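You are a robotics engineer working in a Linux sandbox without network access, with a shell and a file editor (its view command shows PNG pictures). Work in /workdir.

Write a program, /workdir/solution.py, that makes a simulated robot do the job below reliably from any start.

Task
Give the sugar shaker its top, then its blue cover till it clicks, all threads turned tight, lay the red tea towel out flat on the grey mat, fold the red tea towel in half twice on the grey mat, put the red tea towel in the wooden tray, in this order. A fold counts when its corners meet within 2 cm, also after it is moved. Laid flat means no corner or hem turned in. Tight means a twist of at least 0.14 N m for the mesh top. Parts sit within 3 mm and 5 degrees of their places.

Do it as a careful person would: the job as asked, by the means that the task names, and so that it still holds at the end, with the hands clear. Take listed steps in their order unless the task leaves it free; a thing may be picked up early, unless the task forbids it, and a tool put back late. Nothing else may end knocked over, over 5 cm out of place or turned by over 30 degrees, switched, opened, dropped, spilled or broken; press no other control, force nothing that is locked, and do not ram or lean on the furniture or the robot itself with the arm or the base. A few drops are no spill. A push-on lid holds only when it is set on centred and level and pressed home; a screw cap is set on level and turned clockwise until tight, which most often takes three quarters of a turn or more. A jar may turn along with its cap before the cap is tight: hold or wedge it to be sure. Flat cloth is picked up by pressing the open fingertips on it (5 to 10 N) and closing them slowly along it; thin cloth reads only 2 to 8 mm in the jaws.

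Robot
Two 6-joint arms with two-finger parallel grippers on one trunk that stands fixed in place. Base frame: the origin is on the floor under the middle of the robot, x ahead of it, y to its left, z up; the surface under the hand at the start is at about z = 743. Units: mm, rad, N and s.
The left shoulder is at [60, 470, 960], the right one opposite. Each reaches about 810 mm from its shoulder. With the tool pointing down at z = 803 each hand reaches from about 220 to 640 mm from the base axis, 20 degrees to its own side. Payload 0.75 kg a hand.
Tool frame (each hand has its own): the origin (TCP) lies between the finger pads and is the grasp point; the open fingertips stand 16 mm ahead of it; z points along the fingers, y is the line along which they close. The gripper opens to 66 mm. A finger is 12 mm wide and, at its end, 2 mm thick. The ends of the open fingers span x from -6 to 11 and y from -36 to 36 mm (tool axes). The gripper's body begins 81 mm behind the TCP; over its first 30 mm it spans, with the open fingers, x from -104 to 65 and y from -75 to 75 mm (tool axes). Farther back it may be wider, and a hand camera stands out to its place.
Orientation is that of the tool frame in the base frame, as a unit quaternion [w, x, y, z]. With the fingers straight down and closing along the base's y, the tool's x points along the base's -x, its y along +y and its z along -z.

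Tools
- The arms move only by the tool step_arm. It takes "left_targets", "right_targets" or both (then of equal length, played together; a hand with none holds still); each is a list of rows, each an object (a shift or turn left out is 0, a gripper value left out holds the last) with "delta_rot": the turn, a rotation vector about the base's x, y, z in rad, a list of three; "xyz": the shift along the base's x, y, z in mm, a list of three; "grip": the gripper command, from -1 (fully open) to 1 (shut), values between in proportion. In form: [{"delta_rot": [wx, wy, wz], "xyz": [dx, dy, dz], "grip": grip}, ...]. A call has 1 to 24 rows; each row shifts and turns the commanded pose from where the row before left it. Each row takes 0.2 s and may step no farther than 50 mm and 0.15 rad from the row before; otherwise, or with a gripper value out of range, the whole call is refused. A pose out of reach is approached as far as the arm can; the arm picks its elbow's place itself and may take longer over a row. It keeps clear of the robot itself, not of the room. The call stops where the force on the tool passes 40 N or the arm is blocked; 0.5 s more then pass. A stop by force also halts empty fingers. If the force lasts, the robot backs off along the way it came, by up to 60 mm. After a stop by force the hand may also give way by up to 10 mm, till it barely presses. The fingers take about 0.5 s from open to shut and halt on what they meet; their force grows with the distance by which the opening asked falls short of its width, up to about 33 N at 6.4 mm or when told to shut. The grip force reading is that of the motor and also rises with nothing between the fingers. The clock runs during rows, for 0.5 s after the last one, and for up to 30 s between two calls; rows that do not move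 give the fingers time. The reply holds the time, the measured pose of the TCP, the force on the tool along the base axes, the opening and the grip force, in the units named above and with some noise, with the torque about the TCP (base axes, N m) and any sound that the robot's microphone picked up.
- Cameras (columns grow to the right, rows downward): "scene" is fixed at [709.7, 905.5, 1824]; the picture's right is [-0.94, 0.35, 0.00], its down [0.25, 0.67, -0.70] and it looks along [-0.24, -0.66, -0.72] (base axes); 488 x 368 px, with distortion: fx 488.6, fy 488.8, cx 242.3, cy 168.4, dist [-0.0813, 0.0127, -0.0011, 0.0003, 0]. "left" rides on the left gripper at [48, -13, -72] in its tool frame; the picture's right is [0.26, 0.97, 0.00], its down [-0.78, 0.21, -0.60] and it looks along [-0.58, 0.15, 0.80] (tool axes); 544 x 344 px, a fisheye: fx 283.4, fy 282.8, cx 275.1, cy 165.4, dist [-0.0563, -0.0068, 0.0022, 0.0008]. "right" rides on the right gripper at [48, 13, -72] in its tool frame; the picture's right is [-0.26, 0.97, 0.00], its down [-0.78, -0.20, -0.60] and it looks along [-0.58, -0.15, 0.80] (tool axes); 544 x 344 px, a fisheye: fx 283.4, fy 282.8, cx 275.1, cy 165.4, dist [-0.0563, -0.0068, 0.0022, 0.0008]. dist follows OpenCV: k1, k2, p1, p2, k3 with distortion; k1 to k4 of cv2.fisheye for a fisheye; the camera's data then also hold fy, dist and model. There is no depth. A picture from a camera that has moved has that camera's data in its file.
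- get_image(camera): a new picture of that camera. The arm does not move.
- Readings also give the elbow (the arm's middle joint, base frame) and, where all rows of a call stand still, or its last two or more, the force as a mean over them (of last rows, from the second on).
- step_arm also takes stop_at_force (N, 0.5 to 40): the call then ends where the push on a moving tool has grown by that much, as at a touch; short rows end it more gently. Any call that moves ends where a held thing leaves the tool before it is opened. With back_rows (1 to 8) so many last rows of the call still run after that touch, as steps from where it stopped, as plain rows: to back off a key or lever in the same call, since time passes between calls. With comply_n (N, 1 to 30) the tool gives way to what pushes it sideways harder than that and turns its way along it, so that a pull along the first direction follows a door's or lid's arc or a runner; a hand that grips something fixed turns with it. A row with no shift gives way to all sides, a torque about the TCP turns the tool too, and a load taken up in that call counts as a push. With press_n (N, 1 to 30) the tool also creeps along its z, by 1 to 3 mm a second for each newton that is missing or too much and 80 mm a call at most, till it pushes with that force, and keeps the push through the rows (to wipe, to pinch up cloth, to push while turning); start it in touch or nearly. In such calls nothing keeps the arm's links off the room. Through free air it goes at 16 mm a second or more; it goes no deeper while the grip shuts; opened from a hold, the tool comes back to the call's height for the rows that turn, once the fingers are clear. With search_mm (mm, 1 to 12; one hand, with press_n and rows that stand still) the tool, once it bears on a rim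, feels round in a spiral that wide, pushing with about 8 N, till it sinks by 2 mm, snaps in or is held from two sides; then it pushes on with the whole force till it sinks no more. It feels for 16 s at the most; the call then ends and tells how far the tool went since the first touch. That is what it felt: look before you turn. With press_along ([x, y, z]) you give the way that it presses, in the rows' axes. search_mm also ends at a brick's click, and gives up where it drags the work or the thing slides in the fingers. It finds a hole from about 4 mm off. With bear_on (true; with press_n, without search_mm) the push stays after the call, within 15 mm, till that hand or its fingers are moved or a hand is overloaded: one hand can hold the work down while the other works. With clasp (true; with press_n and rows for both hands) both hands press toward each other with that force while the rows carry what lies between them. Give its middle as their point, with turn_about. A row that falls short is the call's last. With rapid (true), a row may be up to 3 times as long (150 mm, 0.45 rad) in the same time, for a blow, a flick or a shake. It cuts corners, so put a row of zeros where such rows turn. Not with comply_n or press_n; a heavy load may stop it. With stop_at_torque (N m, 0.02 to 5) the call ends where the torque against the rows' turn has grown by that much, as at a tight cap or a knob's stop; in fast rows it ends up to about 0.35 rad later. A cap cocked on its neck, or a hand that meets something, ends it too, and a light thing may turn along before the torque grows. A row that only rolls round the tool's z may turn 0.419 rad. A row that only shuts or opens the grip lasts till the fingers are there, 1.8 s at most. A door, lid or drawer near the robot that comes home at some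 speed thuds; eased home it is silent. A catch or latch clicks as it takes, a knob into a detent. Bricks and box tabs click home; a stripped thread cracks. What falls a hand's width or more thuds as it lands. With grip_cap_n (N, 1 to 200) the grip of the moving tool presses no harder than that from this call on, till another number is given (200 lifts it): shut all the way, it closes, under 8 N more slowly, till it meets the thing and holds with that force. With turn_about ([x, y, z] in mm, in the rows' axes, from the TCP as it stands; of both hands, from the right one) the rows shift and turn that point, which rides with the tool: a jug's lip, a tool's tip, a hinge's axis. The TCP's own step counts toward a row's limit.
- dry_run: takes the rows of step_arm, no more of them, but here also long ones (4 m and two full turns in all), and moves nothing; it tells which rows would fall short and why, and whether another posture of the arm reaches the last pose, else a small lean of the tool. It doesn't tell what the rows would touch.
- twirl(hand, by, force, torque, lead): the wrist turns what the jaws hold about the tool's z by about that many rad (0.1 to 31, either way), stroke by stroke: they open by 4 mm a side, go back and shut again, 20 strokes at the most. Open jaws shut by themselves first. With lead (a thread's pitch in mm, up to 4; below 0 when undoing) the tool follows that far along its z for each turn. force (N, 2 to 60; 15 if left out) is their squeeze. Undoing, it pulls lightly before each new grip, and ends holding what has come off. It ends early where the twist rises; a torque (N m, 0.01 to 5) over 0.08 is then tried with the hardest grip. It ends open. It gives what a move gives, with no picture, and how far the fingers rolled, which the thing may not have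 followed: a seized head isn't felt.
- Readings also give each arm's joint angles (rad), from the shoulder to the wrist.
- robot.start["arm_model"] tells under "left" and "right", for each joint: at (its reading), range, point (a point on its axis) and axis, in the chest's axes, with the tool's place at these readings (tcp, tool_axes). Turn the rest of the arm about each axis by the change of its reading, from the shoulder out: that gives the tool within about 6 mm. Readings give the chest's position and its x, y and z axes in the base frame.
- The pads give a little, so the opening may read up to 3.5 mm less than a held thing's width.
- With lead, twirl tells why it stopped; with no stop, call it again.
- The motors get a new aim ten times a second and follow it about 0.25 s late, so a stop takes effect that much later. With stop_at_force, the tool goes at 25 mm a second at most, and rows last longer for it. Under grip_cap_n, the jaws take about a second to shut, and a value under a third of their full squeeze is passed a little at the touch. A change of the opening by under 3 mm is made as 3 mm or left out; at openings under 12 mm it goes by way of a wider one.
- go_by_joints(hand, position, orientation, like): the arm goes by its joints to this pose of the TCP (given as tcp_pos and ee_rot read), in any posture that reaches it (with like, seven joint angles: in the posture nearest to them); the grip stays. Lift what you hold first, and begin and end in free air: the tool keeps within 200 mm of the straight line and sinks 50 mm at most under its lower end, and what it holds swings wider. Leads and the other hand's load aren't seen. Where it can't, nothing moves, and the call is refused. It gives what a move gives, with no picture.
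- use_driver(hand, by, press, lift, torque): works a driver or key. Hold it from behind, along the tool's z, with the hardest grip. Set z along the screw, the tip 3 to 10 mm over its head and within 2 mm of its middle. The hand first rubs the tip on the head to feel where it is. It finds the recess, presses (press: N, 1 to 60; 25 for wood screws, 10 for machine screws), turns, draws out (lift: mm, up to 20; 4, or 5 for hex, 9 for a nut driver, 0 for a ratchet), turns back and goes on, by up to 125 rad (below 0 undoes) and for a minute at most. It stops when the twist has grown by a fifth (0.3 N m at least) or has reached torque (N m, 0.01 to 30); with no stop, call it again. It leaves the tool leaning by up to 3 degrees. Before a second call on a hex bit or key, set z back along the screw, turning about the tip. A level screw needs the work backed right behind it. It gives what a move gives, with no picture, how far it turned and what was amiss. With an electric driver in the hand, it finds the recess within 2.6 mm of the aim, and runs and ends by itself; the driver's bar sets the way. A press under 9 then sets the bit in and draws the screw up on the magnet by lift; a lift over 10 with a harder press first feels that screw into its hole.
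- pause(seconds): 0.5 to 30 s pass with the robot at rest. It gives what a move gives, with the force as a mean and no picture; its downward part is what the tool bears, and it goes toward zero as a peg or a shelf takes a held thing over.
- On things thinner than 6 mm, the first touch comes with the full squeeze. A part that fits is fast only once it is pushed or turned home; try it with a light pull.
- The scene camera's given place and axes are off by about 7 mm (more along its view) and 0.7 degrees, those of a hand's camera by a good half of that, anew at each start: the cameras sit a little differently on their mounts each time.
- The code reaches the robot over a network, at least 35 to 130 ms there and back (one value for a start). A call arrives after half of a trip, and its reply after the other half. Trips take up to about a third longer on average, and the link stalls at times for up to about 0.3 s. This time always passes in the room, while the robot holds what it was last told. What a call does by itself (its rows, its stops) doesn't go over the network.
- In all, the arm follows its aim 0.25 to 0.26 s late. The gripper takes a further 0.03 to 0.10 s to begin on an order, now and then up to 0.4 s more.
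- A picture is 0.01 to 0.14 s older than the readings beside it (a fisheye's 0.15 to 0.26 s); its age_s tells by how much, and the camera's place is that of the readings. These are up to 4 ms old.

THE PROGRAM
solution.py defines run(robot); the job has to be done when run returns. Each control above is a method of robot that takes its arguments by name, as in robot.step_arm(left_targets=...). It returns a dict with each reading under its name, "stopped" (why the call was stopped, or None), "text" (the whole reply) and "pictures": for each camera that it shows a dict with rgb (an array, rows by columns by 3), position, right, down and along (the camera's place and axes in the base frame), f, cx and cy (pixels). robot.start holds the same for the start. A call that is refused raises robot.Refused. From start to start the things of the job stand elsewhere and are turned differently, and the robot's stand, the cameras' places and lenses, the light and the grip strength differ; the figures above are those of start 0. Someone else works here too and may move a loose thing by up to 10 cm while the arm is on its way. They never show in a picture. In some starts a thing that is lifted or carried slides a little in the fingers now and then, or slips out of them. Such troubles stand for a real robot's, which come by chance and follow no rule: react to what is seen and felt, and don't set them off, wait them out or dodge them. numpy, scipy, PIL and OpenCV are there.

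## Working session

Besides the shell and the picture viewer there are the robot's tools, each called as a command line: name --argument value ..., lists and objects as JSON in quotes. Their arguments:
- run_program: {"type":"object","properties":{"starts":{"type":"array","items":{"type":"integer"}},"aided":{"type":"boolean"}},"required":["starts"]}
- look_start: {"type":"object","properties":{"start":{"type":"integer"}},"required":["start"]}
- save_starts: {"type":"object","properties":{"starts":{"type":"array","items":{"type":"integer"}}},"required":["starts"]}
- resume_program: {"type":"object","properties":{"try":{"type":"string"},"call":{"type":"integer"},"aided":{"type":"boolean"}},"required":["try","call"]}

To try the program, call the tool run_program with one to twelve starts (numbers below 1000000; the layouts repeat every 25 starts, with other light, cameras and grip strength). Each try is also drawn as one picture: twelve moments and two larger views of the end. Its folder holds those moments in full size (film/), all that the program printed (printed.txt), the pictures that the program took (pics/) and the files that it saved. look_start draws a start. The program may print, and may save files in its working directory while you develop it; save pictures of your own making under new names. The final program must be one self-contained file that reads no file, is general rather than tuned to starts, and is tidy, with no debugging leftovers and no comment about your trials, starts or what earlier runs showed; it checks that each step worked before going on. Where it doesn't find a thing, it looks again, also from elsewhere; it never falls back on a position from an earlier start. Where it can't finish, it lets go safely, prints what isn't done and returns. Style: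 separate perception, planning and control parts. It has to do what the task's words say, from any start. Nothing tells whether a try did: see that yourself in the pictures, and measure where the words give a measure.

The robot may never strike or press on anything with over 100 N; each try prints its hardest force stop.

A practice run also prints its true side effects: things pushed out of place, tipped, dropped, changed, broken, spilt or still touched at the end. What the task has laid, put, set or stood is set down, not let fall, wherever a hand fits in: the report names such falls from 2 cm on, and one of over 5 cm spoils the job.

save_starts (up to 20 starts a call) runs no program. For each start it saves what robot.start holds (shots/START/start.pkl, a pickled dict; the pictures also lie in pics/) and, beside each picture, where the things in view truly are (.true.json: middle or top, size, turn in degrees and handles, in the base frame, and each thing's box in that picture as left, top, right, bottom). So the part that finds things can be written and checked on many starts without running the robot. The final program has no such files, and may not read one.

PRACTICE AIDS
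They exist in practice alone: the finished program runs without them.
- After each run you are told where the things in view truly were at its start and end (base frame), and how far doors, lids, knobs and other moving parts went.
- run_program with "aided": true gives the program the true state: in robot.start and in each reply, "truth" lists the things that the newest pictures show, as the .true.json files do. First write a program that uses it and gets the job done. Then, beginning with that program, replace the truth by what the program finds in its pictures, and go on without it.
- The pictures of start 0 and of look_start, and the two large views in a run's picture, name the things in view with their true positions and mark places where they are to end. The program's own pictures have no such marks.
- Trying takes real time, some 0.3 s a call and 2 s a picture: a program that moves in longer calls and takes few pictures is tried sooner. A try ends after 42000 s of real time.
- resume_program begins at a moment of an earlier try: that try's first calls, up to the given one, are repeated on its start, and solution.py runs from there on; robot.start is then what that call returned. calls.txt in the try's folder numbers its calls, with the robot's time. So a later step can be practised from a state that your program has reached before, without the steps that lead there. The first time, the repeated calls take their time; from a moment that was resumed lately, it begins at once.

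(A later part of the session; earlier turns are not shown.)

```bash
cd /workdir/dev; ls; cat foldstat.py; ls ../runs | sed 's/_.*//' | uniq -c | tr '\n' ' '; for r in 076 080 081 082 083 084 085 086; do python3 foldstat.py $r 2>/dev/null | cut -c1-170; done
```

```text
a1.py
a2.py
a2.txt
a3.py
a4.py
a5.py
a6.py
a7.py
a8.py
b.sh
base.py
build.sh
c1.py
c2.py
calib.pkl
cam.py
clean_070.py
clothx.py
cz.py
e1.py
e2.py
ears.py
ears2.py
ears3.py
ed.py
f1.py
f2.py
f3.py
f4.py
f5.py
facestat.py
flapstat.py
fm.py
foldstat.py
full.py
fviews.pkl
g.sh
g1.py
g2.py
g3.py
g4.py
g5.py
g6.py
harness.py
hooks.py
hooks2.py
k1.py
k10.py
k11.py
k12.py
k13.py
k14.py
k15.py
k16.py
k17.py
k2.py
k3.py
k4.py
k5.py
k6.py
k7.py
k8.py
k9.py
kin.py
last.sh
layouts.py
laystat.py
lib.py
m1.py
m2.py
mkpin.py
mkpk.py
mont.py
n1.py
n2.py
n3.py
n4.py
n5.py
names.py
offstat.py
ov.py
p1.py
p2.py
p3.py
p4.py
p5.py
p6.py
p7.py
packets.pkl
pinchstat.py
pingap.py
pins.pkl
pk.py
pv.py
pv2.py
q1.py
q2.py
r1.py
r2.py
r3.py
replay.py
rp.py
s1.py
s2.py
s3.py
s4.py
s5.py
sg.sh
sh.py
sh2.py
show.py
src_v1
src_v10
src_v11
src_v12
src_v13
src_v14
src_v2
src_v3
src_v4
src_v5
src_v6
src_v7
src_v8
src_v9
st.sh
stripstat.py
t1.py
t2.py
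t3.py
t4.py
tops.py
traystat.py
trx.py
tuck.pkl
tuckstat.py
u1.py
u2.py
u3.py
u4.py
u5.py
v40.py
v41.py
v42.py
v43.py
v44.py
v45.py
v46.py
v47.py
v48.py
v49.py
v50.py
v51.py
v52.py
v53.py
v54.py
v60.py
v61.py
v62.py
v63.py
v64.py
variant
w.py
x1.py
x10.py
x2.py
x3.py
x4.py
x5.py
x6.py
x7.py
x8.py
x9.py
y.py
y1.py
z.py
z1.py
z2.py
z3.py
z4.py
import re,glob,sys,numpy as np
rows=[]
for r in sys.argv[1:]:
  for f in sorted(glob.glob(f'/workdir/runs/{r}_*/log.txt')):
    cur=None;last=None
    for l in open(f):
        if '>>' not in l: continue
        m=re.search(r'TRUE (\[\[.*?\]\])',l); c=np.array(eval(m.group(1))) if m else None
        if 'SURVEY miss' in l: last=c
        if 'FLAT' in l:
            m0=last.mean(0); order=[int(np.argmax((last-m0)[:,:2]@d)) for d in ([-1,-1],[1,-1],[1,1],[-1,1])]
            cur=[order,f.split('/')[3][:3]+'_'+f.split('start')[1].split('/')[0]]; rows.append(cur)
        elif cur is not None:
            o=cur[0]
            if 'STRIP' in l: cur.append('R'+str((c[o[0]]-c[o[1]])[:2].tolist()).replace(' ','')+' L'+str((c[o[3]]-c[o[2]])[:2].tolist()).replace(' ',''))
            elif 'SURVEY  ' in l: cur.append('| '+' '.join(str((c[k]-c[o[3]])[:2].tolist()).replace(' ','') for k in o[:3])+' s'+l.split('spread ')[1].strip())
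            elif 'GAP' in l: cur.append('g'+re.search(r'GAP (\d+)',l).group(1))
            elif 'Setback' in l: cur.append('X '+l.split('Setback: ')[1].strip()[-14:]); cur=None
            elif 'DONE' in l: cur.append('DONE')
for r in sorted(rows,key=lambda r:(r[0],r[1])): print(''.join(map(str,r[0])),*r[1:])
      1 003       3 004       6 005       2 006       6 007       8 008       8 009       1 010       1 011       1 012       1 013       1 014       1 015       1 016       1 017       1 018       1 019       1 020       1 021       1 022       3 023       1 024       2 025       1 026       1 027       2 028       1 029       1 030       1 031       3 032       3 033       8 034       8 035       8 036       8 037       1 038      12 039      12 040      12 041       1 042       1 043       1 044       1 045       1 046       1 047       1 048       1 049       1 050       1 051       1 052       1 053       1 054       1 055       1 056      12 057       1 058       1 059      12 060      10 061      12 062      12 063      12 064      12 065      12 066       1 067       1 068      12 069      12 070       1 072       1 073       1 074       1 075      12 076       1 077       1 078       1 079       1 080       1 081       1 082       1 083      12 084      12 085      12 086       1 087       1 088       1 089       1 090 0123 076_203 R[-4,0] L[-2,2] | [2,2] [1,-20] [2,-3] s22.0 g6 X t is turned in
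0123 076_204 R[2,-3] L[-1,-1] X ome out square
0123 076_204 R[-2,2] L[-3,0] | [6,-5] [5,-13] [2,0] s14.5 g15 X t is turned in
0123 076_209 R[-3,-2] L[-2,-2] | [2,-1] [-1,-4] [1,2] s6.4 g6 X t is turned in
0123 076_212 R[-2,0] L[-2,1] | [11,6] [8,7] [2,-1] s14.4 g3 | [0,6] [-4,6] [0,0] s10.0 g6 DONE
1032 076_202 X hout the towel
1032 076_202 R[-1,4] L[-3,2] | [8,-6] [2,9] [4,-1] s16.9 g21 X rs do not meet
1032 076_202 R[-5,1] L[-3,2] | [1,-1] [-1,-1] [2,1] s6.2 g6 | [-1,-7] [2,-5] [0,1] s9.5 g4 DONE
1032 076_206 R[-5,-3] L[2,-2] | [6,4] [0,11] [2,4] s12.1 g14 | [1,-1] [-4,-4] [-2,-1] s8.8 g8 DONE
1032 076_208 R[-5,1] L[-2,0] | [4,-26] [3,1] [1,1] s27.3 g17 X rs do not meet
1032 076_209 R[-4,-2] L[-3,-5] | [0,10] [-9,17] [3,5] s19.5 g15 | [-8,-5] [-15,-10] [-3,2] s18.3 g18 X rs do not meet
1032 076_209 R[-5,-1] L[-2,-3] | [1,9] [-9,17] [3,3] s19.3 g20 X rs do not meet
1032 076_210 R[-1,2] L[-2,3] | [0,-3] [-12,11] [2,-2] s19.3 g20 X rs do not meet
1032 076_211 R[-3,-4] L[0,-3] | [-2,3] [-4,12] [1,3] s13.6 g14 X t is turned in
1032 076_213 R[-2,-1] L[-2,2] | [2,2] [-4,8] [3,0] s11.7 g14 | [-4,-3] [-8,-6] [-1,1] s12.2 g11 DONE
2301 076_203 R[-5,3] L[-3,2] | [-1,-1] [-5,1] [2,-2] s7.7 g4 X t is turned in
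3210 076_202 R[-3,-4] L[-2,-3] | [-80,-80] [-8,18] [3,3] s122.6 g29 X rs do not meet
3210 076_208 R[-4,-3] L[2,2] | [0,6] [-3,9] [1,1] s11.7 g10 | [-8,-3] [-9,-3] [-1,1] s11.7 g13 DONE
3210 076_210 R[-4,-3] L[-1,3] | [5,5] [1,6] [1,-1] s9.3 g5 | [-2,0] [-3,-2] [0,-1] s7.3 g4 DONE
3210 076_211 R[-3,-1] L[-3,1] | [-5,-4] [-25,-31] [4,-1] s41.0 g6 X t is turned in
0123 084_214 R[-7,-2] L[-2,-2] | [8,-6] [10,-9] [0,3] s15.7 g20 X rs do not meet
0123 084_216 R[-8,-5] L[-1,-6] | [4,9] [5,5] [1,6] s10.6 g4 X t is turned in
0123 084_217 R[-3,1] L[-2,0] | [3,3] [1,4] [3,0] s6.2 g6 | [-5,1] [-7,2] [0,0] s8.3 g4 DONE
0123 084_219 R[-4,1] L[-4,1] | [3,-3] [4,-16] [3,-1] s16.6 g14 X t is turned in
0123 084_220 R[-3,4] L[-2,4] | [2,-2] [-1,-2] [1,-3] s7.5 g6 | [5,-5] [0,-5] [3,-1] s11.4 g6 DONE
0123 084_221 R[-3,-2] L[-2,0] | [7,1] [3,2] [2,0] s8.7 g5 | [5,-3] [-2,-2] [0,0] s7.7 g8 DONE
0123 084_223 R[-3,-1] L[-4,-2] | [10,4] [8,3] [4,1] s11.9 g3 | [2,3] [0,4] [-1,0] s6.2 g2 DONE
0123 084_224 R[-3,-3] L[-1,3] | [5,0] [2,-2] [1,-3] s13.9 g8 | [0,-1] [1,-2] [1,-2] s12.0 g4 X ithin the tray
1032 084_215 R[-1,2] L[-3,1] | [5,-13] [-1,1] [3,-2] s15.5 g15 X t is turned in
1032 084_218 R[-2,-1] L[-1,-1] | [5,-1] [-3,8] [2,2] s13.0 g17 X rs do not meet
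1032 084_222 R[-2,-3] L[4,15] | [3,-6] [-1,6] [0,-2] s12.8 g15 | [4,-1] [-6,-4] [2,-1] s10.9 g9 DONE
2301 084_219 R[-4,-1] L[-1,1]
3210 084_215 R[-6,0] L[-3,-1] | [5,-4] [0,4] [2,2] s9.6 g10
3210 084_218 R[-2,2] L[-1,4] | [3,7] [-15,17] [2,-5] s27.8 g23 X rs do not meet
0123 085_225 R[-4,-2] L[-6,-1] | [8,-3] [2,-5] [5,1] s9.9 g11 | [7,-3] [0,-7] [0,1] s9.7 g8 DONE
0123 085_226 R[-4,-3] L[-1,-4] | [-3,4] [-6,-7] [1,4] s13.7 g5 X t is turned in
0123 085_228 R[-3,0] L[-2,-1] | [1,-1] [-1,-15] [2,0] s15.3 g8 X t is turned in
0123 085_228 R[-3,-1] L[-4,0] | [6,1] [3,-3] [3,0] s9.3 g4
0123 085_229 R[-4,2] L[-3,3] | [7,-4] [6,-6] [2,-3] s11.4 g13 | [3,0] [1,1] [3,-1] s10.4 g4 DONE
0123 085_232 R[-5,-3] L[0,0] | [-7,-47] [-11,-64] [-1,2] s67.0 g7 X t is turned in
0123 085_234 R[-2,-4] L[-2,-4] | [10,0] [8,-6] [1,4] s12.4 g4 | [9,-3] [2,-2] [-3,0] s13.0 g10 DONE
1032 085_227 R[-3,0] L[-2,-1] | [6,2] [-8,13] [4,1] s17.9 g20 X rs do not meet
1032 085_230 R[-10,3] L[-2,1] | [8,-5] [-1,7] [2,-1] s15.3 g19 X rs do not meet
1032 085_231 R[-4,4] L[-3,-1] | [1,-4] [-6,6] [4,1] s13.0 g15 | [9,-8] [-2,-13] [0,0] s14.1 g12 DONE
1032 085_233 R[-3,1] L[-3,1] | [5,-3] [-4,8] [3,0] s14.4 g19 X rs do not meet
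1032 085_235 R[-3,1] L[-2,2] | [4,3] [-1,5] [2,-1] s6.8 g10 | [-4,0] [-5,-3] [1,-1] s6.3 g2 DONE
1032 085_263 R[-2,-1] L[12,17] | [4,0] [-3,5] [-13,-16] s24.6 g12 | [5,-7] [3,-11] [15,-16] s22.0 g8 DONE
3210 085_226 R[-6,-4] L[-2,-3] | [6,1] [4,4] [2,3] s7.3 g10 | [1,4] [0,3] [-2,2] s5.7 g4 DONE
3210 085_227 R[-5,-1] L[-1,-2] | [5,6] [2,10] [1,3] s10.6 g10 | [-7,3] [-9,2] [-3,1] s9.7 g3 DONE
3210 085_230 R[-5,1] L[-1,2] | [6,5] [0,11] [1,-2] s13.2 g10 | [-4,2] [-10,-1] [1,0] s11.2 g8 DONE
3210 085_233 R[-6,-1] L[-1,0] | [0,7] [-8,15] [1,1] s17.0 g15 | [-6,-5] [-12,-8] [-1,1] s14.7 g17 X rs do not meet
0123 086_239 R[-4,4] L[-4,2] | [5,-4] [5,-8] [3,-1] s10.2 g10 | [5,-5] [2,-2] [1,0] s12.2 g6 DONE
0123 086_240 R[-1,0] L[-4,3] | [7,3] [-5,7] [3,-3] s14.5 g5 | [-3,-2] [-6,-5] [2,0] s9.4 g10 DONE
0123 086_242 R[-2,-5] L[1,-3] | [-2,8] [-7,8] [-2,2] s16.2 g10 | [-3,-8] [-6,-11] [-1,-3] s17.3 g10 DONE
0123 086_243 R[-1,2] L[-3,0] | [6,-2] [0,-30] [3,0] s30.3 g6 X t is turned in
0123 086_243 R[-2,2] L[-3,1] | [5,-5] [3,-36] [3,-2] s36.9 g19 X rs do not meet
0123 086_245 R[-8,-3] L[-3,-1] | [6,-7] [5,-35] [2,1] s36.2 g17 X rs do not meet
0123 086_245 R[-3,-1] L[-20,-20] | [19,23] [14,2] [21,18] s30.4 g4 X t is turned in
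0123 086_250 R[-4,1] L[0,0] | [0,1] [-5,-27] [1,-1] s28.5 g4 X t is turned in
0123 086_250 R[-2,2] L[-3,2] | [6,-6] [-5,-32] [3,-2] s33.1 g16 X rs do not meet
1032 086_236 R[-3,-1] L[-4,0] | [0,5] [-14,16] [4,1] s22.8 g22 X rs do not meet
1032 086_236 R[-5,-3] L[-3,-3] | [2,-13] [0,8] [3,2] s23.8 g18 X rs do not meet
1032 086_243 R[-1,-3] L[-2,-2] | [-4,-2] [-14,13] [3,3] s20.9 g23 X rs do not meet
1032 086_244 R[-2,-2] L[-3,-3] | [8,-1] [0,5] [3,3] s10.4 g14 | [7,-2] [2,-7] [-1,1] s10.1 g7 DONE
1032 086_246 R[-6,2] L[-3,-1] | [2,1] [-4,7] [4,1] s10.0 g12 | [0,-4] [-6,-6] [0,2] s10.0 g11 DONE
1032 086_247 R[-4,-3] L[-2,0] | [2,2] [-4,7] [2,2] s9.8 g12 | [0,-3] [-5,-5] [-1,0] s8.5 g11 DONE
2301 086_250 R[-6,-2] L[-5,-1] | [7,-3] [8,-12] [3,2] s14.9 g8 X t is turned in
2301 086_250 R[-2,0] L[-4,2] | [2,6] [-3,4] [3,-3] s9.9 g5 | [7,-11] [-6,-14] [2,-1] s15.3 g14 DONE
3210 086_236 R[-4,0] L[-1,1] | [4,3] [-6,13] [2,-1] s15.3 g15 | [-5,-2] [-12,-9] [0,1] s15.7 g16 X rs do not meet
3210 086_236 R[-2,-1] L[0,0] | [-1,-20] [-29,-46] [0,1] s55.4 g18 X rs do not meet
3210 086_243 R[-4,-2] L[3,0] | [-1,1] [-7,7] [1,3] s11.1 g3 | [5,-18] [-1,-20] [0,-4] s20.0 g15 DONE
```

```bash
cd /workdir/dev; ls -t --time-style=+%d-%H:%M -l *.py | awk '{print $6,$7,$5}' | sort | tr '\n' ';' | cut -c1-4000; echo; wc -c f?.py g?.py k*.py m?.py | tail -40 | tr '\n' ' '
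```

```text
03-00:21 layouts.py 947;03-00:28 e1.py 1273;03-00:28 mont.py 739;03-00:33 a1.py 597;03-00:34 e2.py 2065;03-00:44 a2.py 1473;03-00:44 a3.py 1935;03-00:44 base.py 3675;03-00:45 a4.py 1250;03-00:45 cam.py 4093;03-00:46 a5.py 1256;03-01:03 t2.py 924;03-01:04 t3.py 1110;03-01:11 t4.py 717;03-01:12 show.py 600;03-01:12 x1.py 1813;03-01:20 x2.py 3099;03-01:33 c1.py 1211;03-01:34 c2.py 926;03-01:35 k1.py 1191;03-01:36 clothx.py 5930;03-01:36 x3.py 3156;03-02:08 fm.py 750;03-02:08 ov.py 1881;03-02:15 x4.py 158;03-03:04 f2.py 2023;03-03:04 sh2.py 875;03-03:30 k2.py 449;03-03:46 f3.py 1396;03-04:11 f5.py 1625;03-05:36 f4.py 1929;03-05:44 g1.py 1848;03-05:48 g2.py 2464;03-06:01 g3.py 1329;03-06:11 g4.py 1344;03-06:16 z.py 735;03-06:19 m1.py 1969;03-06:23 a6.py 1382;03-06:24 a7.py 939;03-06:25 a8.py 1167;03-06:33 m2.py 1094;03-06:37 g5.py 2459;03-06:43 g6.py 994;03-07:26 s1.py 3274;03-07:26 s2.py 299;03-07:41 s3.py 1227;03-08:01 s4.py 1005;03-08:05 p1.py 1704;03-08:06 p3.py 1247;03-08:11 p2.py 968;03-08:13 names.py 458;03-08:24 pv.py 1248;03-08:25 p5.py 1217;03-08:25 pv2.py 1006;03-08:29 p7.py 1150;03-08:31 p4.py 625;03-08:36 s5.py 178;03-08:36 sh.py 1075;03-08:51 p6.py 767;03-08:57 cz.py 695;03-09:04 k3.py 644;03-09:04 kin.py 720;03-09:06 x5.py 909;03-09:10 k5.py 483;03-09:30 k6.py 614;03-09:47 tops.py 1437;03-09:48 k7.py 804;03-09:57 k8.py 1171;03-09:59 x6.py 1595;03-10:48 k10.py 1149;03-10:51 k11.py 1652;03-10:51 x7.py 1750;03-10:54 k12.py 1779;03-11:35 f1.py 1044;03-11:37 k9.py 1743;03-11:37 x8.py 2153;03-12:35 q1.py 669;03-12:38 q2.py 904;03-13:13 k13.py 288;03-14:03 y.py 15701;03-14:08 k4.py 2049;03-14:08 y1.py 237;03-14:47 trx.py 811;03-14:56 w.py 1019;03-15:15 k14.py 2299;03-16:00 z1.py 648;03-16:12 ears.py 829;03-16:13 ears2.py 870;03-16:13 ears3.py 1672;03-16:15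 z2.py 271;03-21:11 lib.py 1129;03-21:11 z3.py 1317;03-21:43 k15.py 863;03-21:43 z4.py 2132;03-22:06 traystat.py 1052;03-22:07 facestat.py 1205;03-22:07 v40.py 631;03-22:08 ed.py 175;03-22:08 k16.py 766;03-22:36 offstat.py 1074;03-22:39 k17.py 1285;03-22:39 x10.py 5143;03-23:11 hooks2.py 1808;03-23:49 v42.py 548;03-23:50 stripstat.py 1194;03-23:50 v43.py 1316;03-23:50 v44.py 1354;03-23:51 pinchstat.py 595;03-23:51 v45.py 810;03-23:52 v41.py 1380;03-23:53 v46.py 935;03-23:56 v47.py 1456;04-00:25 r1.py 1191;04-01:09 harness.py 4963;04-02:15 clean_070.py 108309;04-02:16 rp.py 613;04-02:21 v48.py 490;04-02:22 replay.py 2434;04-02:23 r2.py 764;04-02:39 mkpk.py 924;04-02:39 pk.py 1242;04-02:39 v49.py 316;04-02:40 foldstat.py 1243;04-02:40 v50.py 1561;04-02:42 v51.py 905;04-02:42 v52.py 1279;04-02:45 v53.py 899;04-02:59 r3.py 1842;04-02:59 t1.py 1218;04-04:14 v54.py 439;04-04:17 u1.py 1412;04-04:44 u2.py 2783;04-04:48 u3.py 1222;04-04:53 u4.py 1677;04-05:00 u5.py 1534;04-05:04 laystat.py 1022;04-05:04 tuckstat.py 2007;04-05:35 flapstat.py 1102;04-05:36 hooks.py 2186;04-05:36 x9.py 182;04-06:11 v60.py 808;04-06:12 mkpin.py 1143;04-06:13 pingap.py 1074;04-06:13 v61.py 661;04-06:14 full.py 382;04-07:21 v62.py 268;04-07:23 n1.py 407;04-07:35 v63.py 346;04-07:36 n2.py 1182;04-07:40 n3.py 2178;04-07:40 v64.py 232;04-07:43 n4.py 2053;04-07:43 n5.py 714;

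 1044 f1.py  2023 f2.py  1396 f3.py  1929 f4.py  1625 f5.py   750 fm.py  1848 g1.py  2464 g2.py  1329 g3.py  1344 g4.py  2459 g5.py   994 g6.py  1191 k1.py  1149 k10.py  1652 k11.py  1779 k12.py   288 k13.py  2299 k14.py   863 k15.py   766 k16.py  1285 k17.py   449 k2.py   644 k3.py  2049 k4.py   483 k5.py   614 k6.py   804 k7.py  1171 k8.py  1743 k9.py   720 kin.py  1969 m1.py  1094 m2.py 42217 total 
```

```bash
cd /workdir/dev; for f in f2 f3 f5 f4 g1 g2 g3 g4 g5 g6 n2 n3; do echo "#### $f"; cut -c1-210 $f.py; done
```

```text
#### f2
def experiment(robot):
    rig = resumed(robot, '009_start1'); arms = rig.arms
    tell(rig, 'start'); n = named_corners()
    k = 0
    for src in ('far', 'near'):
      for mode, op, margin, shift, force in [('across', 44, 6, 1, 7), ('across', 54, 6, 1, 7), ('across', 64, 6, 1, 7), ('across', 54, 2, 0, 7), ('across', 54, 6, 0, 7),
                                      ('along', 44, 6, 1, 7), ('along', 54, 6, 1, 7), ('along', 64, 6, 1, 7), ('diag', 54, 10, 1, 7), ('diag', 64, 10, 1, 7)]:
        c = corners(); poses, shifts = {}, {}
        for h in HANDS:
            p = at_height(c[n[src, h]], MAT_Z + 2)
            X = unit(at_height(c[n['near' if src == 'far' else 'far', h]] - p, 0)); Y = unit(at_height(c[n[src, other(h)]] - p, 0))
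            way, side = {'across': (X, Y), 'along': (Y, X), 'diag': (unit(X + Y), 0 * X)}[mode]
            poses[h] = pinch_pose(arms[h], p + (op / 2 + margin) * way + 11 * side, heading(way)); shifts[h] = shift * op / 2 * way
        rig.move({h: shifted(p, 35 * UP) for h, p in poses.items()}, grip=grip_for(op))
        rig.move({h: shifted(p, 12 * UP) for h, p in poses.items()}, speed=80.0)
        rig.move(poses, speed=60.0)
        rig.hold_still(list(poses), [None] * 3, press_n=force)
        miss = [length((arms[h].tip - carry(poses[h], TIP))[:2]).round(1) for h in HANDS]
        slide_grip(rig, shifts, op, 0, 10, press_n=force)
        w = [arms[h].opening for h in HANDS]
        snap(rig, f'{mode}{op}', 'left', 'right'); d = corners() - c
        note('PINCH', src, mode, op, margin, shift, force, 'w', w, 'miss', miss, 'corner-tip', [(corners()[n[src, h]] - arms[h].tip).round().tolist() for h in HANDS], 'moved', length(d).round())
        slide_grip(rig, {h: -s for h, s in shifts.items()}, 0, op, 6, press_n=3.0)
        rig.move({h: shifted(arms[h].pose, 35 * UP) for h in HANDS}, speed=120.0)
        snap(rig, 'after', 'scene'); note('   AFTER', (corners() - c).round().tolist(), thing('red tea towel')['top_z'], thing('red tea towel')['lies_open'])
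#### f3
def experiment(robot):
    rig = resumed(robot, '009_start1'); note('variant', V)
    tell(rig, 'start'); c = corners(); n = named_corners()
    X, Y = np.eye(3)[:2]; arms = rig.arms
    op = float(V[0]); poses = {}
    for h in HANDS:
        far, near = c[n['far', h]], c[n['near', h]]; way = unit(at_height(far - near, 0))
        poses[h] = pinch_pose(arms[h], far - 140 * way - SIDE[h] * 13 * Y, heading(way))
    pinch2(rig, poses, {h: np.zeros(3) for h in HANDS}, op)
    a = {h: arms[h].tip for h in HANDS}; ax = {h: arms[h].pose[:3, :3] for h in HANDS}
    def st(x, z, tilt=0.0):
        return {h: tip_pose([x, a[h][1], MAT_Z + z], turn(-Y * tilt) @ ax[h]) for h in HANDS}
    x0 = np.mean([a[h][0] for h in HANDS])
    rig.move(through(st(x0, 60), st(x0 + 20, 160), st(x0 + 60, 160)), speed=120.0, rest=3); tell(rig, 'top', 'scene', 'left', 'right')
    rig.move(through(st(500, 120), st(440, 90), st(390, 50, 0.2), st(340, 18, 0.4)), speed=100.0)
    rig.settle(st(320, 8, 0.4), speed=80.0, tolerance=3.0); tell(rig, 'placed', 'left', 'right')
    rig.hold_still(HANDS, [grip_for(14)]); tell(rig, 'opened', 'left', 'right')
    rig.move({h: shifted(arms[h].pose, 70 * UP - 25 * X) for h in HANDS}, speed=80.0, rest=2); tell(rig, 'lifted', 'left', 'right')
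    survey(rig); tell(rig, 'end'); c = corners(); note('>> GAPS', [(c[n['far', h]] - c[n['near', h]]).round() for h in HANDS])
#### f5
def experiment(robot):
    rig = resumed(robot, '009_start1'); note('variant', V)
    tell(rig, 'start'); c0 = c = corners()
    X, Y = np.eye(3)[:2]; arms = rig.arms; h = 'right'; arm = arms[h]
    retire(rig, ['left'])
    for op, force, inset in [(50, 7, 122), (64, 7, 122), (64, 7, 105), (64, 7, 88), (64, 16, 88), (64, 7, 70), (64, 20, 70), (64, 20, 20)]:
        c = corners()
        le, ri = c[c[:, 1] > c[:, 1].mean()].mean(0), c[c[:, 1] < c[:, 1].mean()].mean(0); way = unit(at_height(le - ri, 0))
        poses = {h: shifted(pinch_pose(arm, (le + ri) / 2 - inset * X, heading(way)), 2 * UP)}
        rig.move({h: shifted(p, 35 * UP) for h, p in poses.items()}, grip=grip_for(op))
        rig.settle({h: shifted(p, 15 * UP) for h, p in poses.items()}, speed=80.0, tolerance=3.0)
        rig.move(poses, speed=60.0)
        rig.hold_still(list(poses), [None] * 3, press_n=force)
        slide_grip(rig, {h: np.zeros(3)}, op, 0, 10, press_n=force); w = arm.opening
        rig.hold_still(list(poses), [grip_for(w + 5), SHUT, None])
        rig.move({'left': facing('left', [arm.tip[0] + 60, arm.tip[1] + 170, 800], 0.6, 1.9)}, rest=3)
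        snap(rig, f'p', 'left', 'right')
        note('>> PINCH', op, force, inset, 'w', w, arm.opening, rig.reply[h + '_grasp_force'], 'moved', (corners() - c)[:, :2].round().tolist(), thing('red tea towel')['top_z'])
        slide_grip(rig, {h: np.zeros(3)}, 0, op, 6, press_n=3.0)
        rig.move({h: shifted(arms[h].pose, 45 * UP)}, speed=120.0)
        snap(rig, 'after', 'scene'); note('>>   AFTER', (corners() - c0)[:, :2].round().tolist(), thing('red tea towel')['top_z'])
#### f4
def spread4(): 
    c = corners(); return max(length(a - b) for a in c for b in c).round(1)
def experiment(robot):
    rig = resumed(robot, '009_start1'); note('variant', V)
    tell(rig, 'start'); c = corners()
    X, Y = np.eye(3)[:2]; arms = rig.arms; h = 'right'; arm = arms[h]
    op, force, inset = map(float, V[:3])
    le, ri = c[c[:, 1] > c[:, 1].mean()].mean(0), c[c[:, 1] < c[:, 1].mean()].mean(0); way = unit(at_height(le - ri, 0))
    pose = shifted(pinch_pose(arm, (le + ri) / 2 - inset * X, heading(way)), 2 * UP)
    rig.move({'left': facing('left', [500, 330, 900], 1.0, 1.9), h: shifted(pose, 40 * UP)}, grip=grip_for(op))
    rig.settle({h: shifted(pose, 15 * UP)}, tolerance=2.5, speed=120.0)
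    rig.move({h: pose}, speed=60.0)
    rig.hold_still([h], [None] * 3, press_n=force)
    slide_grip(rig, {h: np.zeros(3)}, op, 0, 12, press_n=force); w = arm.opening
    rig.hold_still([h], [grip_for(w + 4), SHUT, None]); note('closed', w, arm.opening, rig.reply[h + '_grasp_force'])
    tell(rig, 'pinched', h); note('>> moved', (corners() - c)[:, :2].round().tolist())
    a = arm.tip; ax = arm.pose[:3, :3]
    def st(y, z, tilt=0.0):
        return {h: arm.leaned([a[0], a[1] + y, MAT_Z + z], frame(a, turn(X * tilt) @ ax))}
    rig.move(st(0, 80), speed=100.0, rest=2); tell(rig, 'top', 'left', 'right')
    rig.move(st(0, 150), speed=100.0, rest=2); tell(rig, 'top', 'left', 'right')
    rig.move(st(0, 260), speed=100.0, rest=3); tell(rig, 'top', 'left', 'right')
    if spread4() > 110: return
    rig.move(through(st(70, 260), st(60, 215), st(-10, 150), st(-80, 80, 0.2), st(-140, 22, 0.4)), speed=100.0)
    rig.settle(st(-160, 10, 0.4), speed=80.0, tolerance=3.0); tell(rig, 'placed', 'right'); note('>> spread', spread4())
    rig.hold_still([h], [grip_for(18)])
    rig.move({h: shifted(arm.pose, 70 * UP - 25 * Y)}, speed=80.0, rest=2)
    survey(rig); tell(rig, 'end'); note('>> spread', spread4())
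#### g1
def finger_pose(point, axes, opening):
    """pose with the lower fingertip's inner edge at the point"""
    s = -np.sign(axes[2, 1]) or 1.0
    return frame(np.asarray(point, float) - axes[:3, :3] @ (TIP + [0, s * opening / 2, 0]), axes[:3, :3])
def scoop_pose(arm, point, azimuth, lean, opening):
    c = [finger_pose(point, tool_pose(np.zeros(3), azimuth, lean, r), opening) for r in (np.pi / 2, -np.pi / 2)]
    note('scoop', arm.hand, [(arm.joints_for(p)[0].round(2).tolist(), round(arm.joints_for(p)[1], 1)) for p in c])
    return min(c, key=lambda p: abs(arm.joints_for(p)[0][5]) + arm.joints_for(p)[1])
def experiment(robot):
    rig = resumed(robot, '009_start1'); note('variant', V)
    tell(rig, 'start'); c = corners()
    X, Y = np.eye(3)[:2]; arms = rig.arms
    ends = {'left': c[c[:, 1] > c[:, 1].mean()], 'right': c[c[:, 1] < c[:, 1].mean()]}
    op = 44.0; lean = {'left': 0.6, 'right': 1.0}; poses = {}
    for h in HANDS:
        y = SIDE[h] * (SIDE[h] * ends[h][:, 1]).max()
        poses[h] = scoop_pose(arms[h], [ends[h][:, 0].mean() - 68, y + SIDE[h] * 14, MAT_Z + 3], -SIDE[h] * np.pi / 2, lean[h], op)
    rig.move({h: shifted(p, 60 * UP) for h, p in poses.items()}, grip=grip_for(op))
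    rig.settle({h: shifted(p, 12 * UP) for h, p in poses.items()}, tolerance=2.5, speed=120.0)
    rig.move(poses, speed=60.0)
    rig.hold_still(HANDS, [None] * 3, press_n=5.0, press_along=[0, 0, -1]); tell(rig, 'down', *HANDS)
    for k in range(2):
        rig.send({h: [{"xyz": [0, -SIDE[h] * 4.0, 0]}] * 6 + [{"xyz": [0.0, 0.0, 0.0]}] * 2 for h in HANDS}, press_n=5.0, press_along=[0, 0, -1]); tell(rig, 'slid', *HANDS)
    rig.hold_still(HANDS, [SHUT, None]); tell(rig, 'shut', *HANDS)
    rig.move({h: shifted(arms[h].pose, 70 * UP - SIDE[h] * 20 * Y) for h in HANDS}, speed=100.0, rest=2); tell(rig, 'lifted', 'scene', *HANDS)
#### g2
def experiment(robot):
    rig = resumed(robot, '009_start1'); note('variant', V)
    tell(rig, 'start'); c = corners()
    X, Y = np.eye(3)[:2]; arms = rig.arms; h = 'right'; arm = arms[h]
    op, force, inset, lift = map(float, V[:4])
    le, ri = c[c[:, 1] > c[:, 1].mean()].mean(0), c[c[:, 1] < c[:, 1].mean()].mean(0); way = unit(at_height(le - ri, 0))
    mid = (le + ri) / 2
    pose = shifted(pinch_pose(arm, mid - inset * X, heading(way)), 2 * UP)
    watch = viewing_pose(rig, 'left', np.array([560, 190, 860.]), at_height(mid - 30 * X, 760), -2.2)
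    rig.move({'left': watch, h: shifted(pose, 40 * UP)}, grip=grip_for(op))
    rig.settle({h: shifted(pose, 15 * UP)}, tolerance=2.5, speed=120.0)
    rig.move({h: pose}, speed=60.0)
    rig.hold_still([h], [None] * 3, press_n=force); z0 = arm.tip[2]
    slide_grip(rig, {h: np.zeros(3)}, op, 0, 12, press_n=force); w = arm.opening
    rig.hold_still([h], [grip_for(w + 4), SHUT, None]); note('closed', w, arm.opening, rig.reply[h + '_grasp_force'])
    tell(rig, 'ridge', 'left', h); note('>> pairs', pairs())
    a = arm.tip; ax = arm.pose[:3, :3]
    def st(x, y, z, tilt=0.0):
        return {h: arm.leaned([x, a[1] + y, z0 + z], frame(a, turn(X * tilt) @ ax))}
    rig.move(st(a[0], 0, lift), speed=80.0, rest=2); tell(rig, 'ridge', 'left', h); note('>> pairs', pairs())
    rig.move(st(a[0], 0, 8), speed=80.0, rest=2); tell(rig, 'ridge', 'left', h)
    rig.hold_still([h], [grip_for(50)]); tell(rig, 'ridge', 'left', h); note('>> pairs', pairs())
    xm = mid[0] - 68
    rig.settle(st(xm, 0, 6), speed=60.0); tell(rig, 'ridge', 'left', h)
    rig.hold_still([h], [SHUT, None]); note('closed', arm.opening, rig.reply[h + '_grasp_force']); tell(rig, 'ridge', 'left', h); note('>> pairs', pairs())
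    rig.move(st(xm, 0, 120), speed=100.0, rest=2); tell(rig, 'top', 'left')
    rig.move(st(xm, 0, 240), speed=100.0, rest=3); tell(rig, 'top', 'left', 'scene'); note('>> spread', spread4())
    rig.move({'left': facing('left', [500, 330, 900], 1.0, 1.9)})
    rig.move(through(st(xm, 70, 240), st(xm, 60, 195), st(xm, -10, 130), st(xm, -80, 65, 0.2), st(xm, -125, 22, 0.4)), speed=100.0)
    rig.settle(st(xm, -140, 10, 0.5), speed=80.0, tolerance=3.0); tell(rig, 'placed', 'left', 'right'); note('>> spread', spread4())
    rig.hold_still([h], [grip_for(18)])
    rig.move({h: shifted(arm.pose, 70 * UP - 25 * Y)}, speed=80.0, rest=2)
    survey(rig); tell(rig, 'end'); note('>> spread', spread4())
#### g3
def experiment(robot):
    rig = resumed(robot, '009_start1'); note('variant', V)
    X, Y = np.eye(3)[:2]; arms = rig.arms; h = 'right'; arm = arms[h]
    a = arm.tip; ax = arm.pose[:3, :3]
    def st(y, z, tilt=0.0):
        return {h: arm.leaned([a[0], y, MAT_Z + z], frame(a, turn(X * tilt) @ ax))}
    rig.move({'left': facing('left', [560, 330, 900], 1.0, 1.9)})
    y0 = 130.0; L = 184.0
    rig.move(through(st(y0 - 30, 235), st(y0, 215)), speed=100.0, rest=3); tell(rig, 'lay')
    path = [st(y0 - np.sqrt(L * L - z * z) - d, z, t) for z, d, t in ((183, 0, 0), (170, 8, 0.1), (150, 16, 0.2), (120, 22, 0.3), (80, 28, 0.5), (45, 34, 0.7))]
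    rig.move(through(*path[:3]), speed=80.0); tell(rig, 'lay')
    rig.move(through(*path[3:]), speed=80.0); tell(rig, 'lay')
    rig.settle(st(y0 - L - 36, 10, 0.8), speed=80.0, tolerance=3.0); tell(rig, 'placed', 'left', 'right'); note('>> spread', spread4())
    p = arm.pose; low = carry(p, TIP + [0, -np.sign(p[2, 1]) * arm.opening / 2, 0])
    q = finger_pose(low, p, 24.0)
    rig.move({h: q}, grip=grip_for(24), speed=40.0, rest=2); tell(rig, 'placed', 'left', 'right')
    rig.move({h: [shifted(q, -40 * Y + 5 * UP), shifted(q, -40 * Y + 80 * UP)]}, speed=80.0, rest=2); tell(rig, 'placed', 'left', 'right')
    survey(rig); tell(rig, 'end'); note('>> spread', spread4())
#### g4
def experiment(robot):
    rig = resumed(robot, '009_start1'); note('variant', V)
    X, Y = np.eye(3)[:2]; arms = rig.arms; h = 'right'; arm = arms[h]
    a = arm.tip; ax = turn(np.pi / 2 * UP) @ arm.pose[:3, :3]
    y = -60.0
    def st(x, z, tilt=0.0):
        return {h: arm.leaned([x, y, MAT_Z + z], frame(a, turn(Y * tilt) @ ax))}
    watch = viewing_pose(rig, 'left', np.array([330, 250, 900.]), np.array([330, y, 830.]), -1.6)
    rig.move({'left': watch})
    rig.move(st(215, 230), speed=120.0, rest=3); tell(rig, 'lay', 'left', 'scene')
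    rig.move(st(215, 60), speed=120.0, rest=3); tell(rig, 'lay', 'left', 'scene')
    rig.move(st(350, 60, 0.3), speed=80.0); tell(rig, 'lay', 'left')
    rig.move(st(420, 50, 0.4), speed=80.0); tell(rig, 'lay', 'left')
    rig.move(st(480, 30, 0.5), speed=80.0); tell(rig, 'lay', 'left')
    rig.settle(st(510, 10, 0.5), speed=80.0, tolerance=3.0); tell(rig, 'placed', 'left', 'right'); note('>> spread', spread4())
    p = arm.pose; low = carry(p, TIP + [0, -np.sign(p[2, 1]) * arm.opening / 2, 0])
    q = finger_pose(low, p, 24.0)
    rig.move({h: q}, grip=grip_for(24), speed=40.0, rest=2)
    rig.move({h: [shifted(q, 30 * X + 5 * UP), shifted(q, 20 * X + 80 * UP)]}, speed=80.0, rest=2); tell(rig, 'placed', 'left', 'right')
    survey(rig); tell(rig, 'end'); note('>> spread', spread4())
#### g5
def experiment(robot):
    rig = resumed(robot, '009_start1'); note('variant', V)
    tell(rig, 'start'); c = corners()
    X, Y = np.eye(3)[:2]; arms = rig.arms; h = 'right'; arm = arms[h]
    op, force, inset, lift = map(float, V[:4])
    le, ri = c[c[:, 1] > c[:, 1].mean()].mean(0), c[c[:, 1] < c[:, 1].mean()].mean(0); way = unit(at_height(le - ri, 0))
    mid = (le + ri) / 2
    pose = shifted(pinch_pose(arm, mid - inset * X, heading(way)), 2 * UP)
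    watch = viewing_pose(rig, 'left', np.array([330, 250, 900.]), np.array([330, -60, 830.]), -1.6)
    rig.move({'left': watch, h: shifted(pose, 40 * UP)}, grip=grip_for(op))
    rig.settle({h: shifted(pose, 12 * UP)}, tolerance=2.0, speed=120.0); tell(rig, 'ridge', h)
    rig.move({h: pose}, speed=60.0)
    rig.hold_still([h], [None] * 2, press_n=force); z0 = arm.tip[2]
    slide_grip(rig, {h: np.zeros(3)}, op, 0, 10, press_n=force); w = arm.opening
    rig.hold_still([h], [grip_for(w + 4), SHUT, None]); note('closed', w, arm.opening, rig.reply[h + '_grasp_force'])
    tell(rig, 'ridge', h); note('>> pairs', pairs())
    a = arm.tip; ax = arm.pose[:3, :3]
    def st(x, z):
        return {h: arm.leaned([x, mid[1], z0 + z], frame(a, ax))}
    if lift:
        rig.move(st(a[0], lift), speed=60.0, rest=2); tell(rig, 'ridge', h); note('>> pairs', pairs())
    rig.hold_still([h], [grip_for(46)]); tell(rig, 'ridge', h); note('>> pairs', pairs())
    xm = mid[0] - 68
    rig.settle(through(st(xm, max(lift, 8)), st(xm, 5)), speed=60.0); tell(rig, 'ridge', h)
    rig.hold_still([h], [SHUT, None]); note('closed', arm.opening, rig.reply[h + '_grasp_force']); tell(rig, 'ridge', h); note('>> pairs', pairs())
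    rig.move(st(xm, 220), speed=120.0, rest=2); tell(rig, 'top', 'left'); note('>> spread', spread4())
    ax = turn(np.pi / 2 * UP) @ arm.pose[:3, :3]; y = -60.0
    def st(x, z, tilt=0.0):
        return {h: arm.leaned([x, y, MAT_Z + z], frame(a, turn(Y * tilt) @ ax))}
    rig.move(through(st(215, 220), st(215, 90), st(350, 60, 0.3), st(440, 50, 0.4), st(480, 25, 0.5)), speed=130.0)
    rig.settle(st(490, 10, 0.5), speed=80.0, tolerance=4.0)
    p = arm.pose; low = carry(p, TIP + [0, -np.sign(p[2, 1]) * arm.opening / 2, 0])
    q = finger_pose(low, p, 24.0)
    rig.move({h: q}, grip=grip_for(24), speed=40.0, rest=2)
    rig.move({h: [shifted(q, 30 * X + 5 * UP), shifted(q, 20 * X + 80 * UP)]}, speed=80.0, rest=2); tell(rig, 'placed', 'right'); note('>> spread', spread4())
#### g6
def experiment(robot):
    rig = resumed(robot, '009_start1'); note('variant', V)
    tell(rig, 'start'); c = corners()
    X, Y = np.eye(3)[:2]; arms = rig.arms; h = 'right'; arm = arms[h]
    k = at_height(c[3], MAT_Z)
    def watch():
        rig.move({h: viewing_pose(rig, h, k + [-60, -110, 85], k + [-20, 10, 10], 1.1)}, grip=OPEN, rest=3); tell(rig, 'corner', h)
    watch()
    inward = unit([-1, 1, 0])
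    for force, sweep in ((6.0, 0.0), (6.0, 25.0)):
        pose = arm.leaned(k + (5 + sweep) * inward + 4 * UP, tool_pose(k, 0.6))
        rig.move({h: shifted(pose, 50 * UP)}, grip=SHUT)
        rig.settle({h: shifted(pose, 15 * UP)}, tolerance=2.0, speed=120.0)
        rig.move({h: pose}, speed=60.0)
        rig.hold_still([h], [None] * 4, press_n=force, press_along=[0, 0, -1]); tell(rig, 'pressed', h)
        if sweep: rig.send({h: [{'xyz': (-6 * inward).tolist()}] * 7}, press_n=2.0, press_along=[0, 0, -1])
        rig.move({h: shifted(arm.pose, 50 * UP)})
        watch()
#### n2
LIMIT = 1e9
ORDER = []
def layers(rig, tag):
    snap(rig, tag, 'scene'); c = corners()
    if not ORDER:
        o = np.argsort(c[:, 1]); ORDER.extend(o)
    c = c[ORDER]; b = c[2:].mean(0)
    note('>> LAYERS', tag, ORDER[:2], 'bottom', b.round().astype(int).tolist(), 'top', (c[:2] - b).round().astype(int).tolist(), 'spread', spread4(), 'z', thing('red tea towel')['top_z'], 'l', rig.arms['left'].
def skim(rig, place, height, opening=40.0, inset=30.0):
    arm = rig.arms['left']; along = place[:3, 1]
    def pose(y, z): return gripping(arm, carry(place, [PACKET_SIZE[0] / 2 + 10 - inset, y, z]), heading(-along), 0.0, 0.7)
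    rig.move({'left': pose(-15, 50)}, grip=grip_for(opening))
    rig.settle({'left': pose(-15, height)}, speed=60.0)
    note('>> start', arm.tip.round())
    rig.move({'left': [pose(y, height) for y in (30, 70, 120)]}, speed=80.0, rest=2)
    layers(rig, 'skim %s' % height)
    rig.move({'left': pose(130, 50)})
def experiment(robot):
    rig = resumed(robot, '086_start%d' % variant())
    layers(rig, 'strip')
    place = fold_across(rig); retire(rig, ['right']); layers(rig, 'folded')
    for h in (14, 11, 8, 6): skim(rig, place, h)
#### n3
LIMIT = 1e9
def near2(rig, hand):
    c = corners(); return c[np.argsort(-SIDE[hand] * c[:, 1])[:2]]
def rel(rig, hand, tag):
    snap(rig, tag, 'scene', hand); a = rig.arms[hand]; c = corners(); o = sorted(np.argsort(-SIDE[hand] * c[:, 1])[:2])
    note('>> REL', tag, hand, 'w', a.opening, 'tip', a.tip.round(), [int(k) for k in o], (c[o] - a.tip).round().astype(int).tolist())
def shovel2(rig, arm, tip, inward, sign):
    hand, shares = arm.hand, np.linspace(0, 1, 11)
    openings, poses = 44.0 - 40.0 * shares, []
    for share, opening in zip(shares, openings):
        pose = gripping(arm, at_height(tip, MAT_Z + 1) + (37 * share - 7) * inward, heading(inward) - sign * np.pi / 2, sign * (0.2 + 0.3 * share ** 2))
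        poses.append(shifted(pose, sign * opening / 2 * pose[:3, 1]))
    rig.move({hand: shifted(poses[0], 50 * UP)}, grip=grip_for(openings[0]))
    rig.settle({hand: shifted(poses[0], 14 * UP)}, tolerance=2.0, speed=120.0)
    rig.move({hand: poses[0]}, speed=60.0)
    rig.hold_still([hand], [None] * 3, press_n=6.0, press_along=DOWN)
    rel(rig, hand, 'down')
    rows = [{"xyz": (after - before)[:3, 3].tolist(), "delta_rot": turn_vector(after[:3, :3] @ before[:3, :3].T).tolist(),
             "grip": grip_for(opening)} for before, after, opening in zip(poses, poses[1:], openings[1:])]
    press_through(rig, {hand: rows[:4]}, 6.0); rel(rig, hand, 'half')
    press_through(rig, {hand: rows[4:7]}, 6.0); rel(rig, hand, 'more')
    press_through(rig, {hand: rows[7:] + [{"xyz": [0.0, 0.0, 0.0], "grip": SHUT}] * 2}, 6.0)
    rig.hold_still([hand], [None, None]); rel(rig, hand, 'shut')
    rig.move({hand: shifted(arm.pose, 50 * UP + 20 * inward)}, speed=80.0, rest=2); rel(rig, hand, 'up')
def experiment(robot):
    rig = resumed(robot, '086_start%d' % variant())
    for hand in HANDS: release_crease(rig, hand, np.array([-1., 0, 0]))
    snap(rig, 'strip', 'scene')
    for hand in HANDS:
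        c = near2(rig, hand); tip = c[np.argmax(c[:, 0])]
        inward = unit([-1, -SIDE[hand] * (0.0 if hand == 'right' else 0.7), 0])
        shovel2(rig, rig.arms[hand], tip - SIDE[hand] * LEFT * (10 if hand == 'right' else 0), inward, -SIDE[hand])
```

```bash
cd /workdir/runs; ls -d 0[0-3]* | tr '\n' ' ' | cut -c1-1500; echo; grep -l '>> spread' */log.txt; grep -h '>> spread\|>> pairs\|variant' 0[12]*/log.txt | cut -c1-150 | head -70; grep -h '>> REL' 089*/log.txt; grep -h '>> SW' 090*/log.txt
```

```text
003_start0 004_start0 004_start1 004_start2 005_start12 005_start13 005_start3 005_start4 005_start5 005_start6 006_start0 006_start2 007_start0 007_start1 007_start2 007_start3 007_start4 007_start5 008_start0 008_start1 008_start2 008_start3 008_start4 008_start5 008_start6 008_start7 009_start0 009_start1 009_start2 009_start3 009_start4 009_start5 009_start6 009_start7 010_start1 011_start1 012_start1 013_start1 014_start1 015_start1 016_start1 017_start1 018_start1 019_start1 020_start1 021_start1 022_start1 023_start1 023_start2 023_start3 024_start1 025_start1 025_start2 026_start1 027_start1 028_start1 028_start13 029_start1 030_start1 031_start1 032_start0 032_start13 032_start19 033_start0 033_start13 033_start19 034_start1 034_start13 034_start2 034_start3 034_start4 034_start5 034_start6 034_start7 035_start0 035_start1 035_start2 035_start3 035_start4 035_start5 035_start6 035_start7 036_start0 036_start1 036_start2 036_start3 036_start4 036_start5 036_start6 036_start7 037_start0 037_start1 037_start2 037_start3 037_start4 037_start5 037_start6 037_start7 038_start3 039_start0 039_start1 039_start12 039_start13 039_start19 039_start2 039_start3 039_start4 039_start5 039_start6 039_start7 039_start8 

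015_start1/log.txt
018_start1/log.txt
020_start1/log.txt
021_start1/log.txt
022_start1/log.txt
024_start1/log.txt
026_start1/log.txt
[1 247s] variant C /workdir/runs/010_start1
[1 247s] variant ['B']
[1 247s] variant ['A']
[1 247s] variant ['46']
[1 285s] variant ['54', '9', '50']
[21 321s] >> spread 157.6
[32 330s] >> spread 157.6
[1 285s] variant ['54', '9', '50']
[1 285s] variant ['65', '18', '60']
[1 285s] variant ['48', '8', '108']
[27 322s] >> spread 107.0
[33 329s] >> spread 108.3
[1 285s] variant ['48', '8', '108']
[1 285s] variant ['62', '8', '112', '35']
[11 301s] >> pairs ([4.0, -2.0, 3.0], [-3.0, 1.0, 7.0])
[14 303s] >> pairs ([4.0, -2.0, 3.0], [-2.0, 1.0, 7.0])
[21 307s] >> pairs ([4.0, -3.0, 3.0], [-3.0, 1.0, 7.0])
[29 313s] >> pairs ([4.0, -2.0, 3.0], [-3.0, 5.0, 8.0])
[34 318s] >> spread 50.4
[40 328s] >> spread 70.2
[46 335s] >> spread 70.8
[1 320s] variant ['62', '8', '112', '35']
[17 338s] >> spread 65.2
[27 347s] >> spread 64.5
[1 320s] variant ['62', '8', '112', '35']
[22 342s] >> spread 21.0
[30 351s] >> spread 20.5
[1 285s] variant ['62', '8', '124', '25']
[11 303s] >> pairs ([4.0, -6.0, 4.0], [-3.0, 2.0, 7.0])
[13 304s] >> pairs ([4.0, -6.0, 4.0], [-3.0, 1.0, 7.0])
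[17 308s] >> pairs ([4.0, -6.0, 4.0], [-3.0, 1.0, 7.0])
[23 319s] >> pairs ([4.0, -5.0, 5.0], [-3.0, 3.0, 7.0])
[25 322s] >> spread 75.4
[31 335s] >> spread 69.3
[1 285s] variant ['62', '8', '108', '18']
[11 304s] >> pairs ([5.0, -2.0, 3.0], [-3.0, 2.0, 7.0])
[13 305s] >> pairs ([5.0, -2.0, 3.0], [-3.0, 1.0, 7.0])
[16 308s] >> pairs ([4.0, -2.0, 3.0], [-3.0, 1.0, 7.0])
[23 315s] >> pairs ([4.0, -3.0, 3.0], [-3.0, 4.0, 7.0])
[25 318s] >> spread 51.3
[34 335s] >> spread 28.6
[1 247s] variant ['62', '8', '108', '18']
[1 107s] variant ['12']
[14 453s] >> REL down left w 44.3 tip [443.  82. 749.] [2, 3] [[13, 8, -4], [10, 7, -5]]
[18 456s] >> REL half left w 28.4 tip [444.  82. 748.] [2, 3] [[11, 6, -3], [9, 7, -4]]
[22 458s] >> REL more left w 14.4 tip [442.  81. 747.] [2, 3] [[5, 3, -1], [3, 4, -3]]
[27 462s] >> REL shut left w 0.0 tip [431.  73. 745.] [2, 3] [[-1, -3, 0], [-1, 0, -2]]
[30 464s] >> REL up left w 0.0 tip [413.  60. 797.] [2, 3] [[30, 26, -52], [25, 22, -53]]
[43 497s] >> REL down right w 43.6 tip [ 445. -306.  753.] [0, 1] [[4, -19, -12], [12, -16, -10]]
[47 499s] >> REL half right w 27.0 tip [ 441. -308.  747.] [0, 1] [[6, -18, -6], [14, -15, -7]]
[51 502s] >> REL more right w 16.2 tip [ 436. -308.  748.] [0, 1] [[4, -13, -8], [10, -8, -8]]
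[56 506s] >> REL shut right w 1.8 tip [ 429. -309.  749.] [0, 1] [[-11, -4, -8], [-1, -2, -9]]
[59 508s] >> REL up right w 1.8 tip [ 408. -309.  803.] [0, 1] [[27, -24, -62], [-2, -1, -10]]
[14 460s] >> SW base outer [ 0. -6.] inner [ -3. -33.] diff [ -4. -27.]
[18 474s] >> SW fast outer [-1. -0.] inner [ -5. -31.] diff [ -4. -30.]
[22 487s] >> SW lean+ outer [-2. -2.] inner [-13. -26.] diff [-12. -24.]
[26 500s] >> SW early outer [-2. -9.] inner [-14. -30.] diff [-12. -21.]
[30 514s] >> SW late outer [-2. -2.] inner [-56. -90.] diff [-54. -87.]
[36 530s] >> SW steep outer [-13.   6.] inner [-22. -28.] diff [-10. -34.]
[40 543s] >> SW base outer [-8. -4.] inner [-32. -60.] diff [-24. -56.]
[45 558s] >> SW yaw+ outer [-6. -6.] inner [-55. -88.] diff [-49. -81.]
[50 573s] >> SW yaw- outer [ -5. -15.] inner [-40. -70.] diff [-35. -55.]
[54 586s] >> SW tilt- outer [ -6. -12.] inner [-51. -86.] diff [-45. -74.]
[59 600s] >> SW lean- outer [ -6. -11.] inner [-50. -89.] diff [-44. -78.]
[63 614s] >> SW base outer [-4. -5.] inner [-50. -86.] diff [-46. -81.]
```

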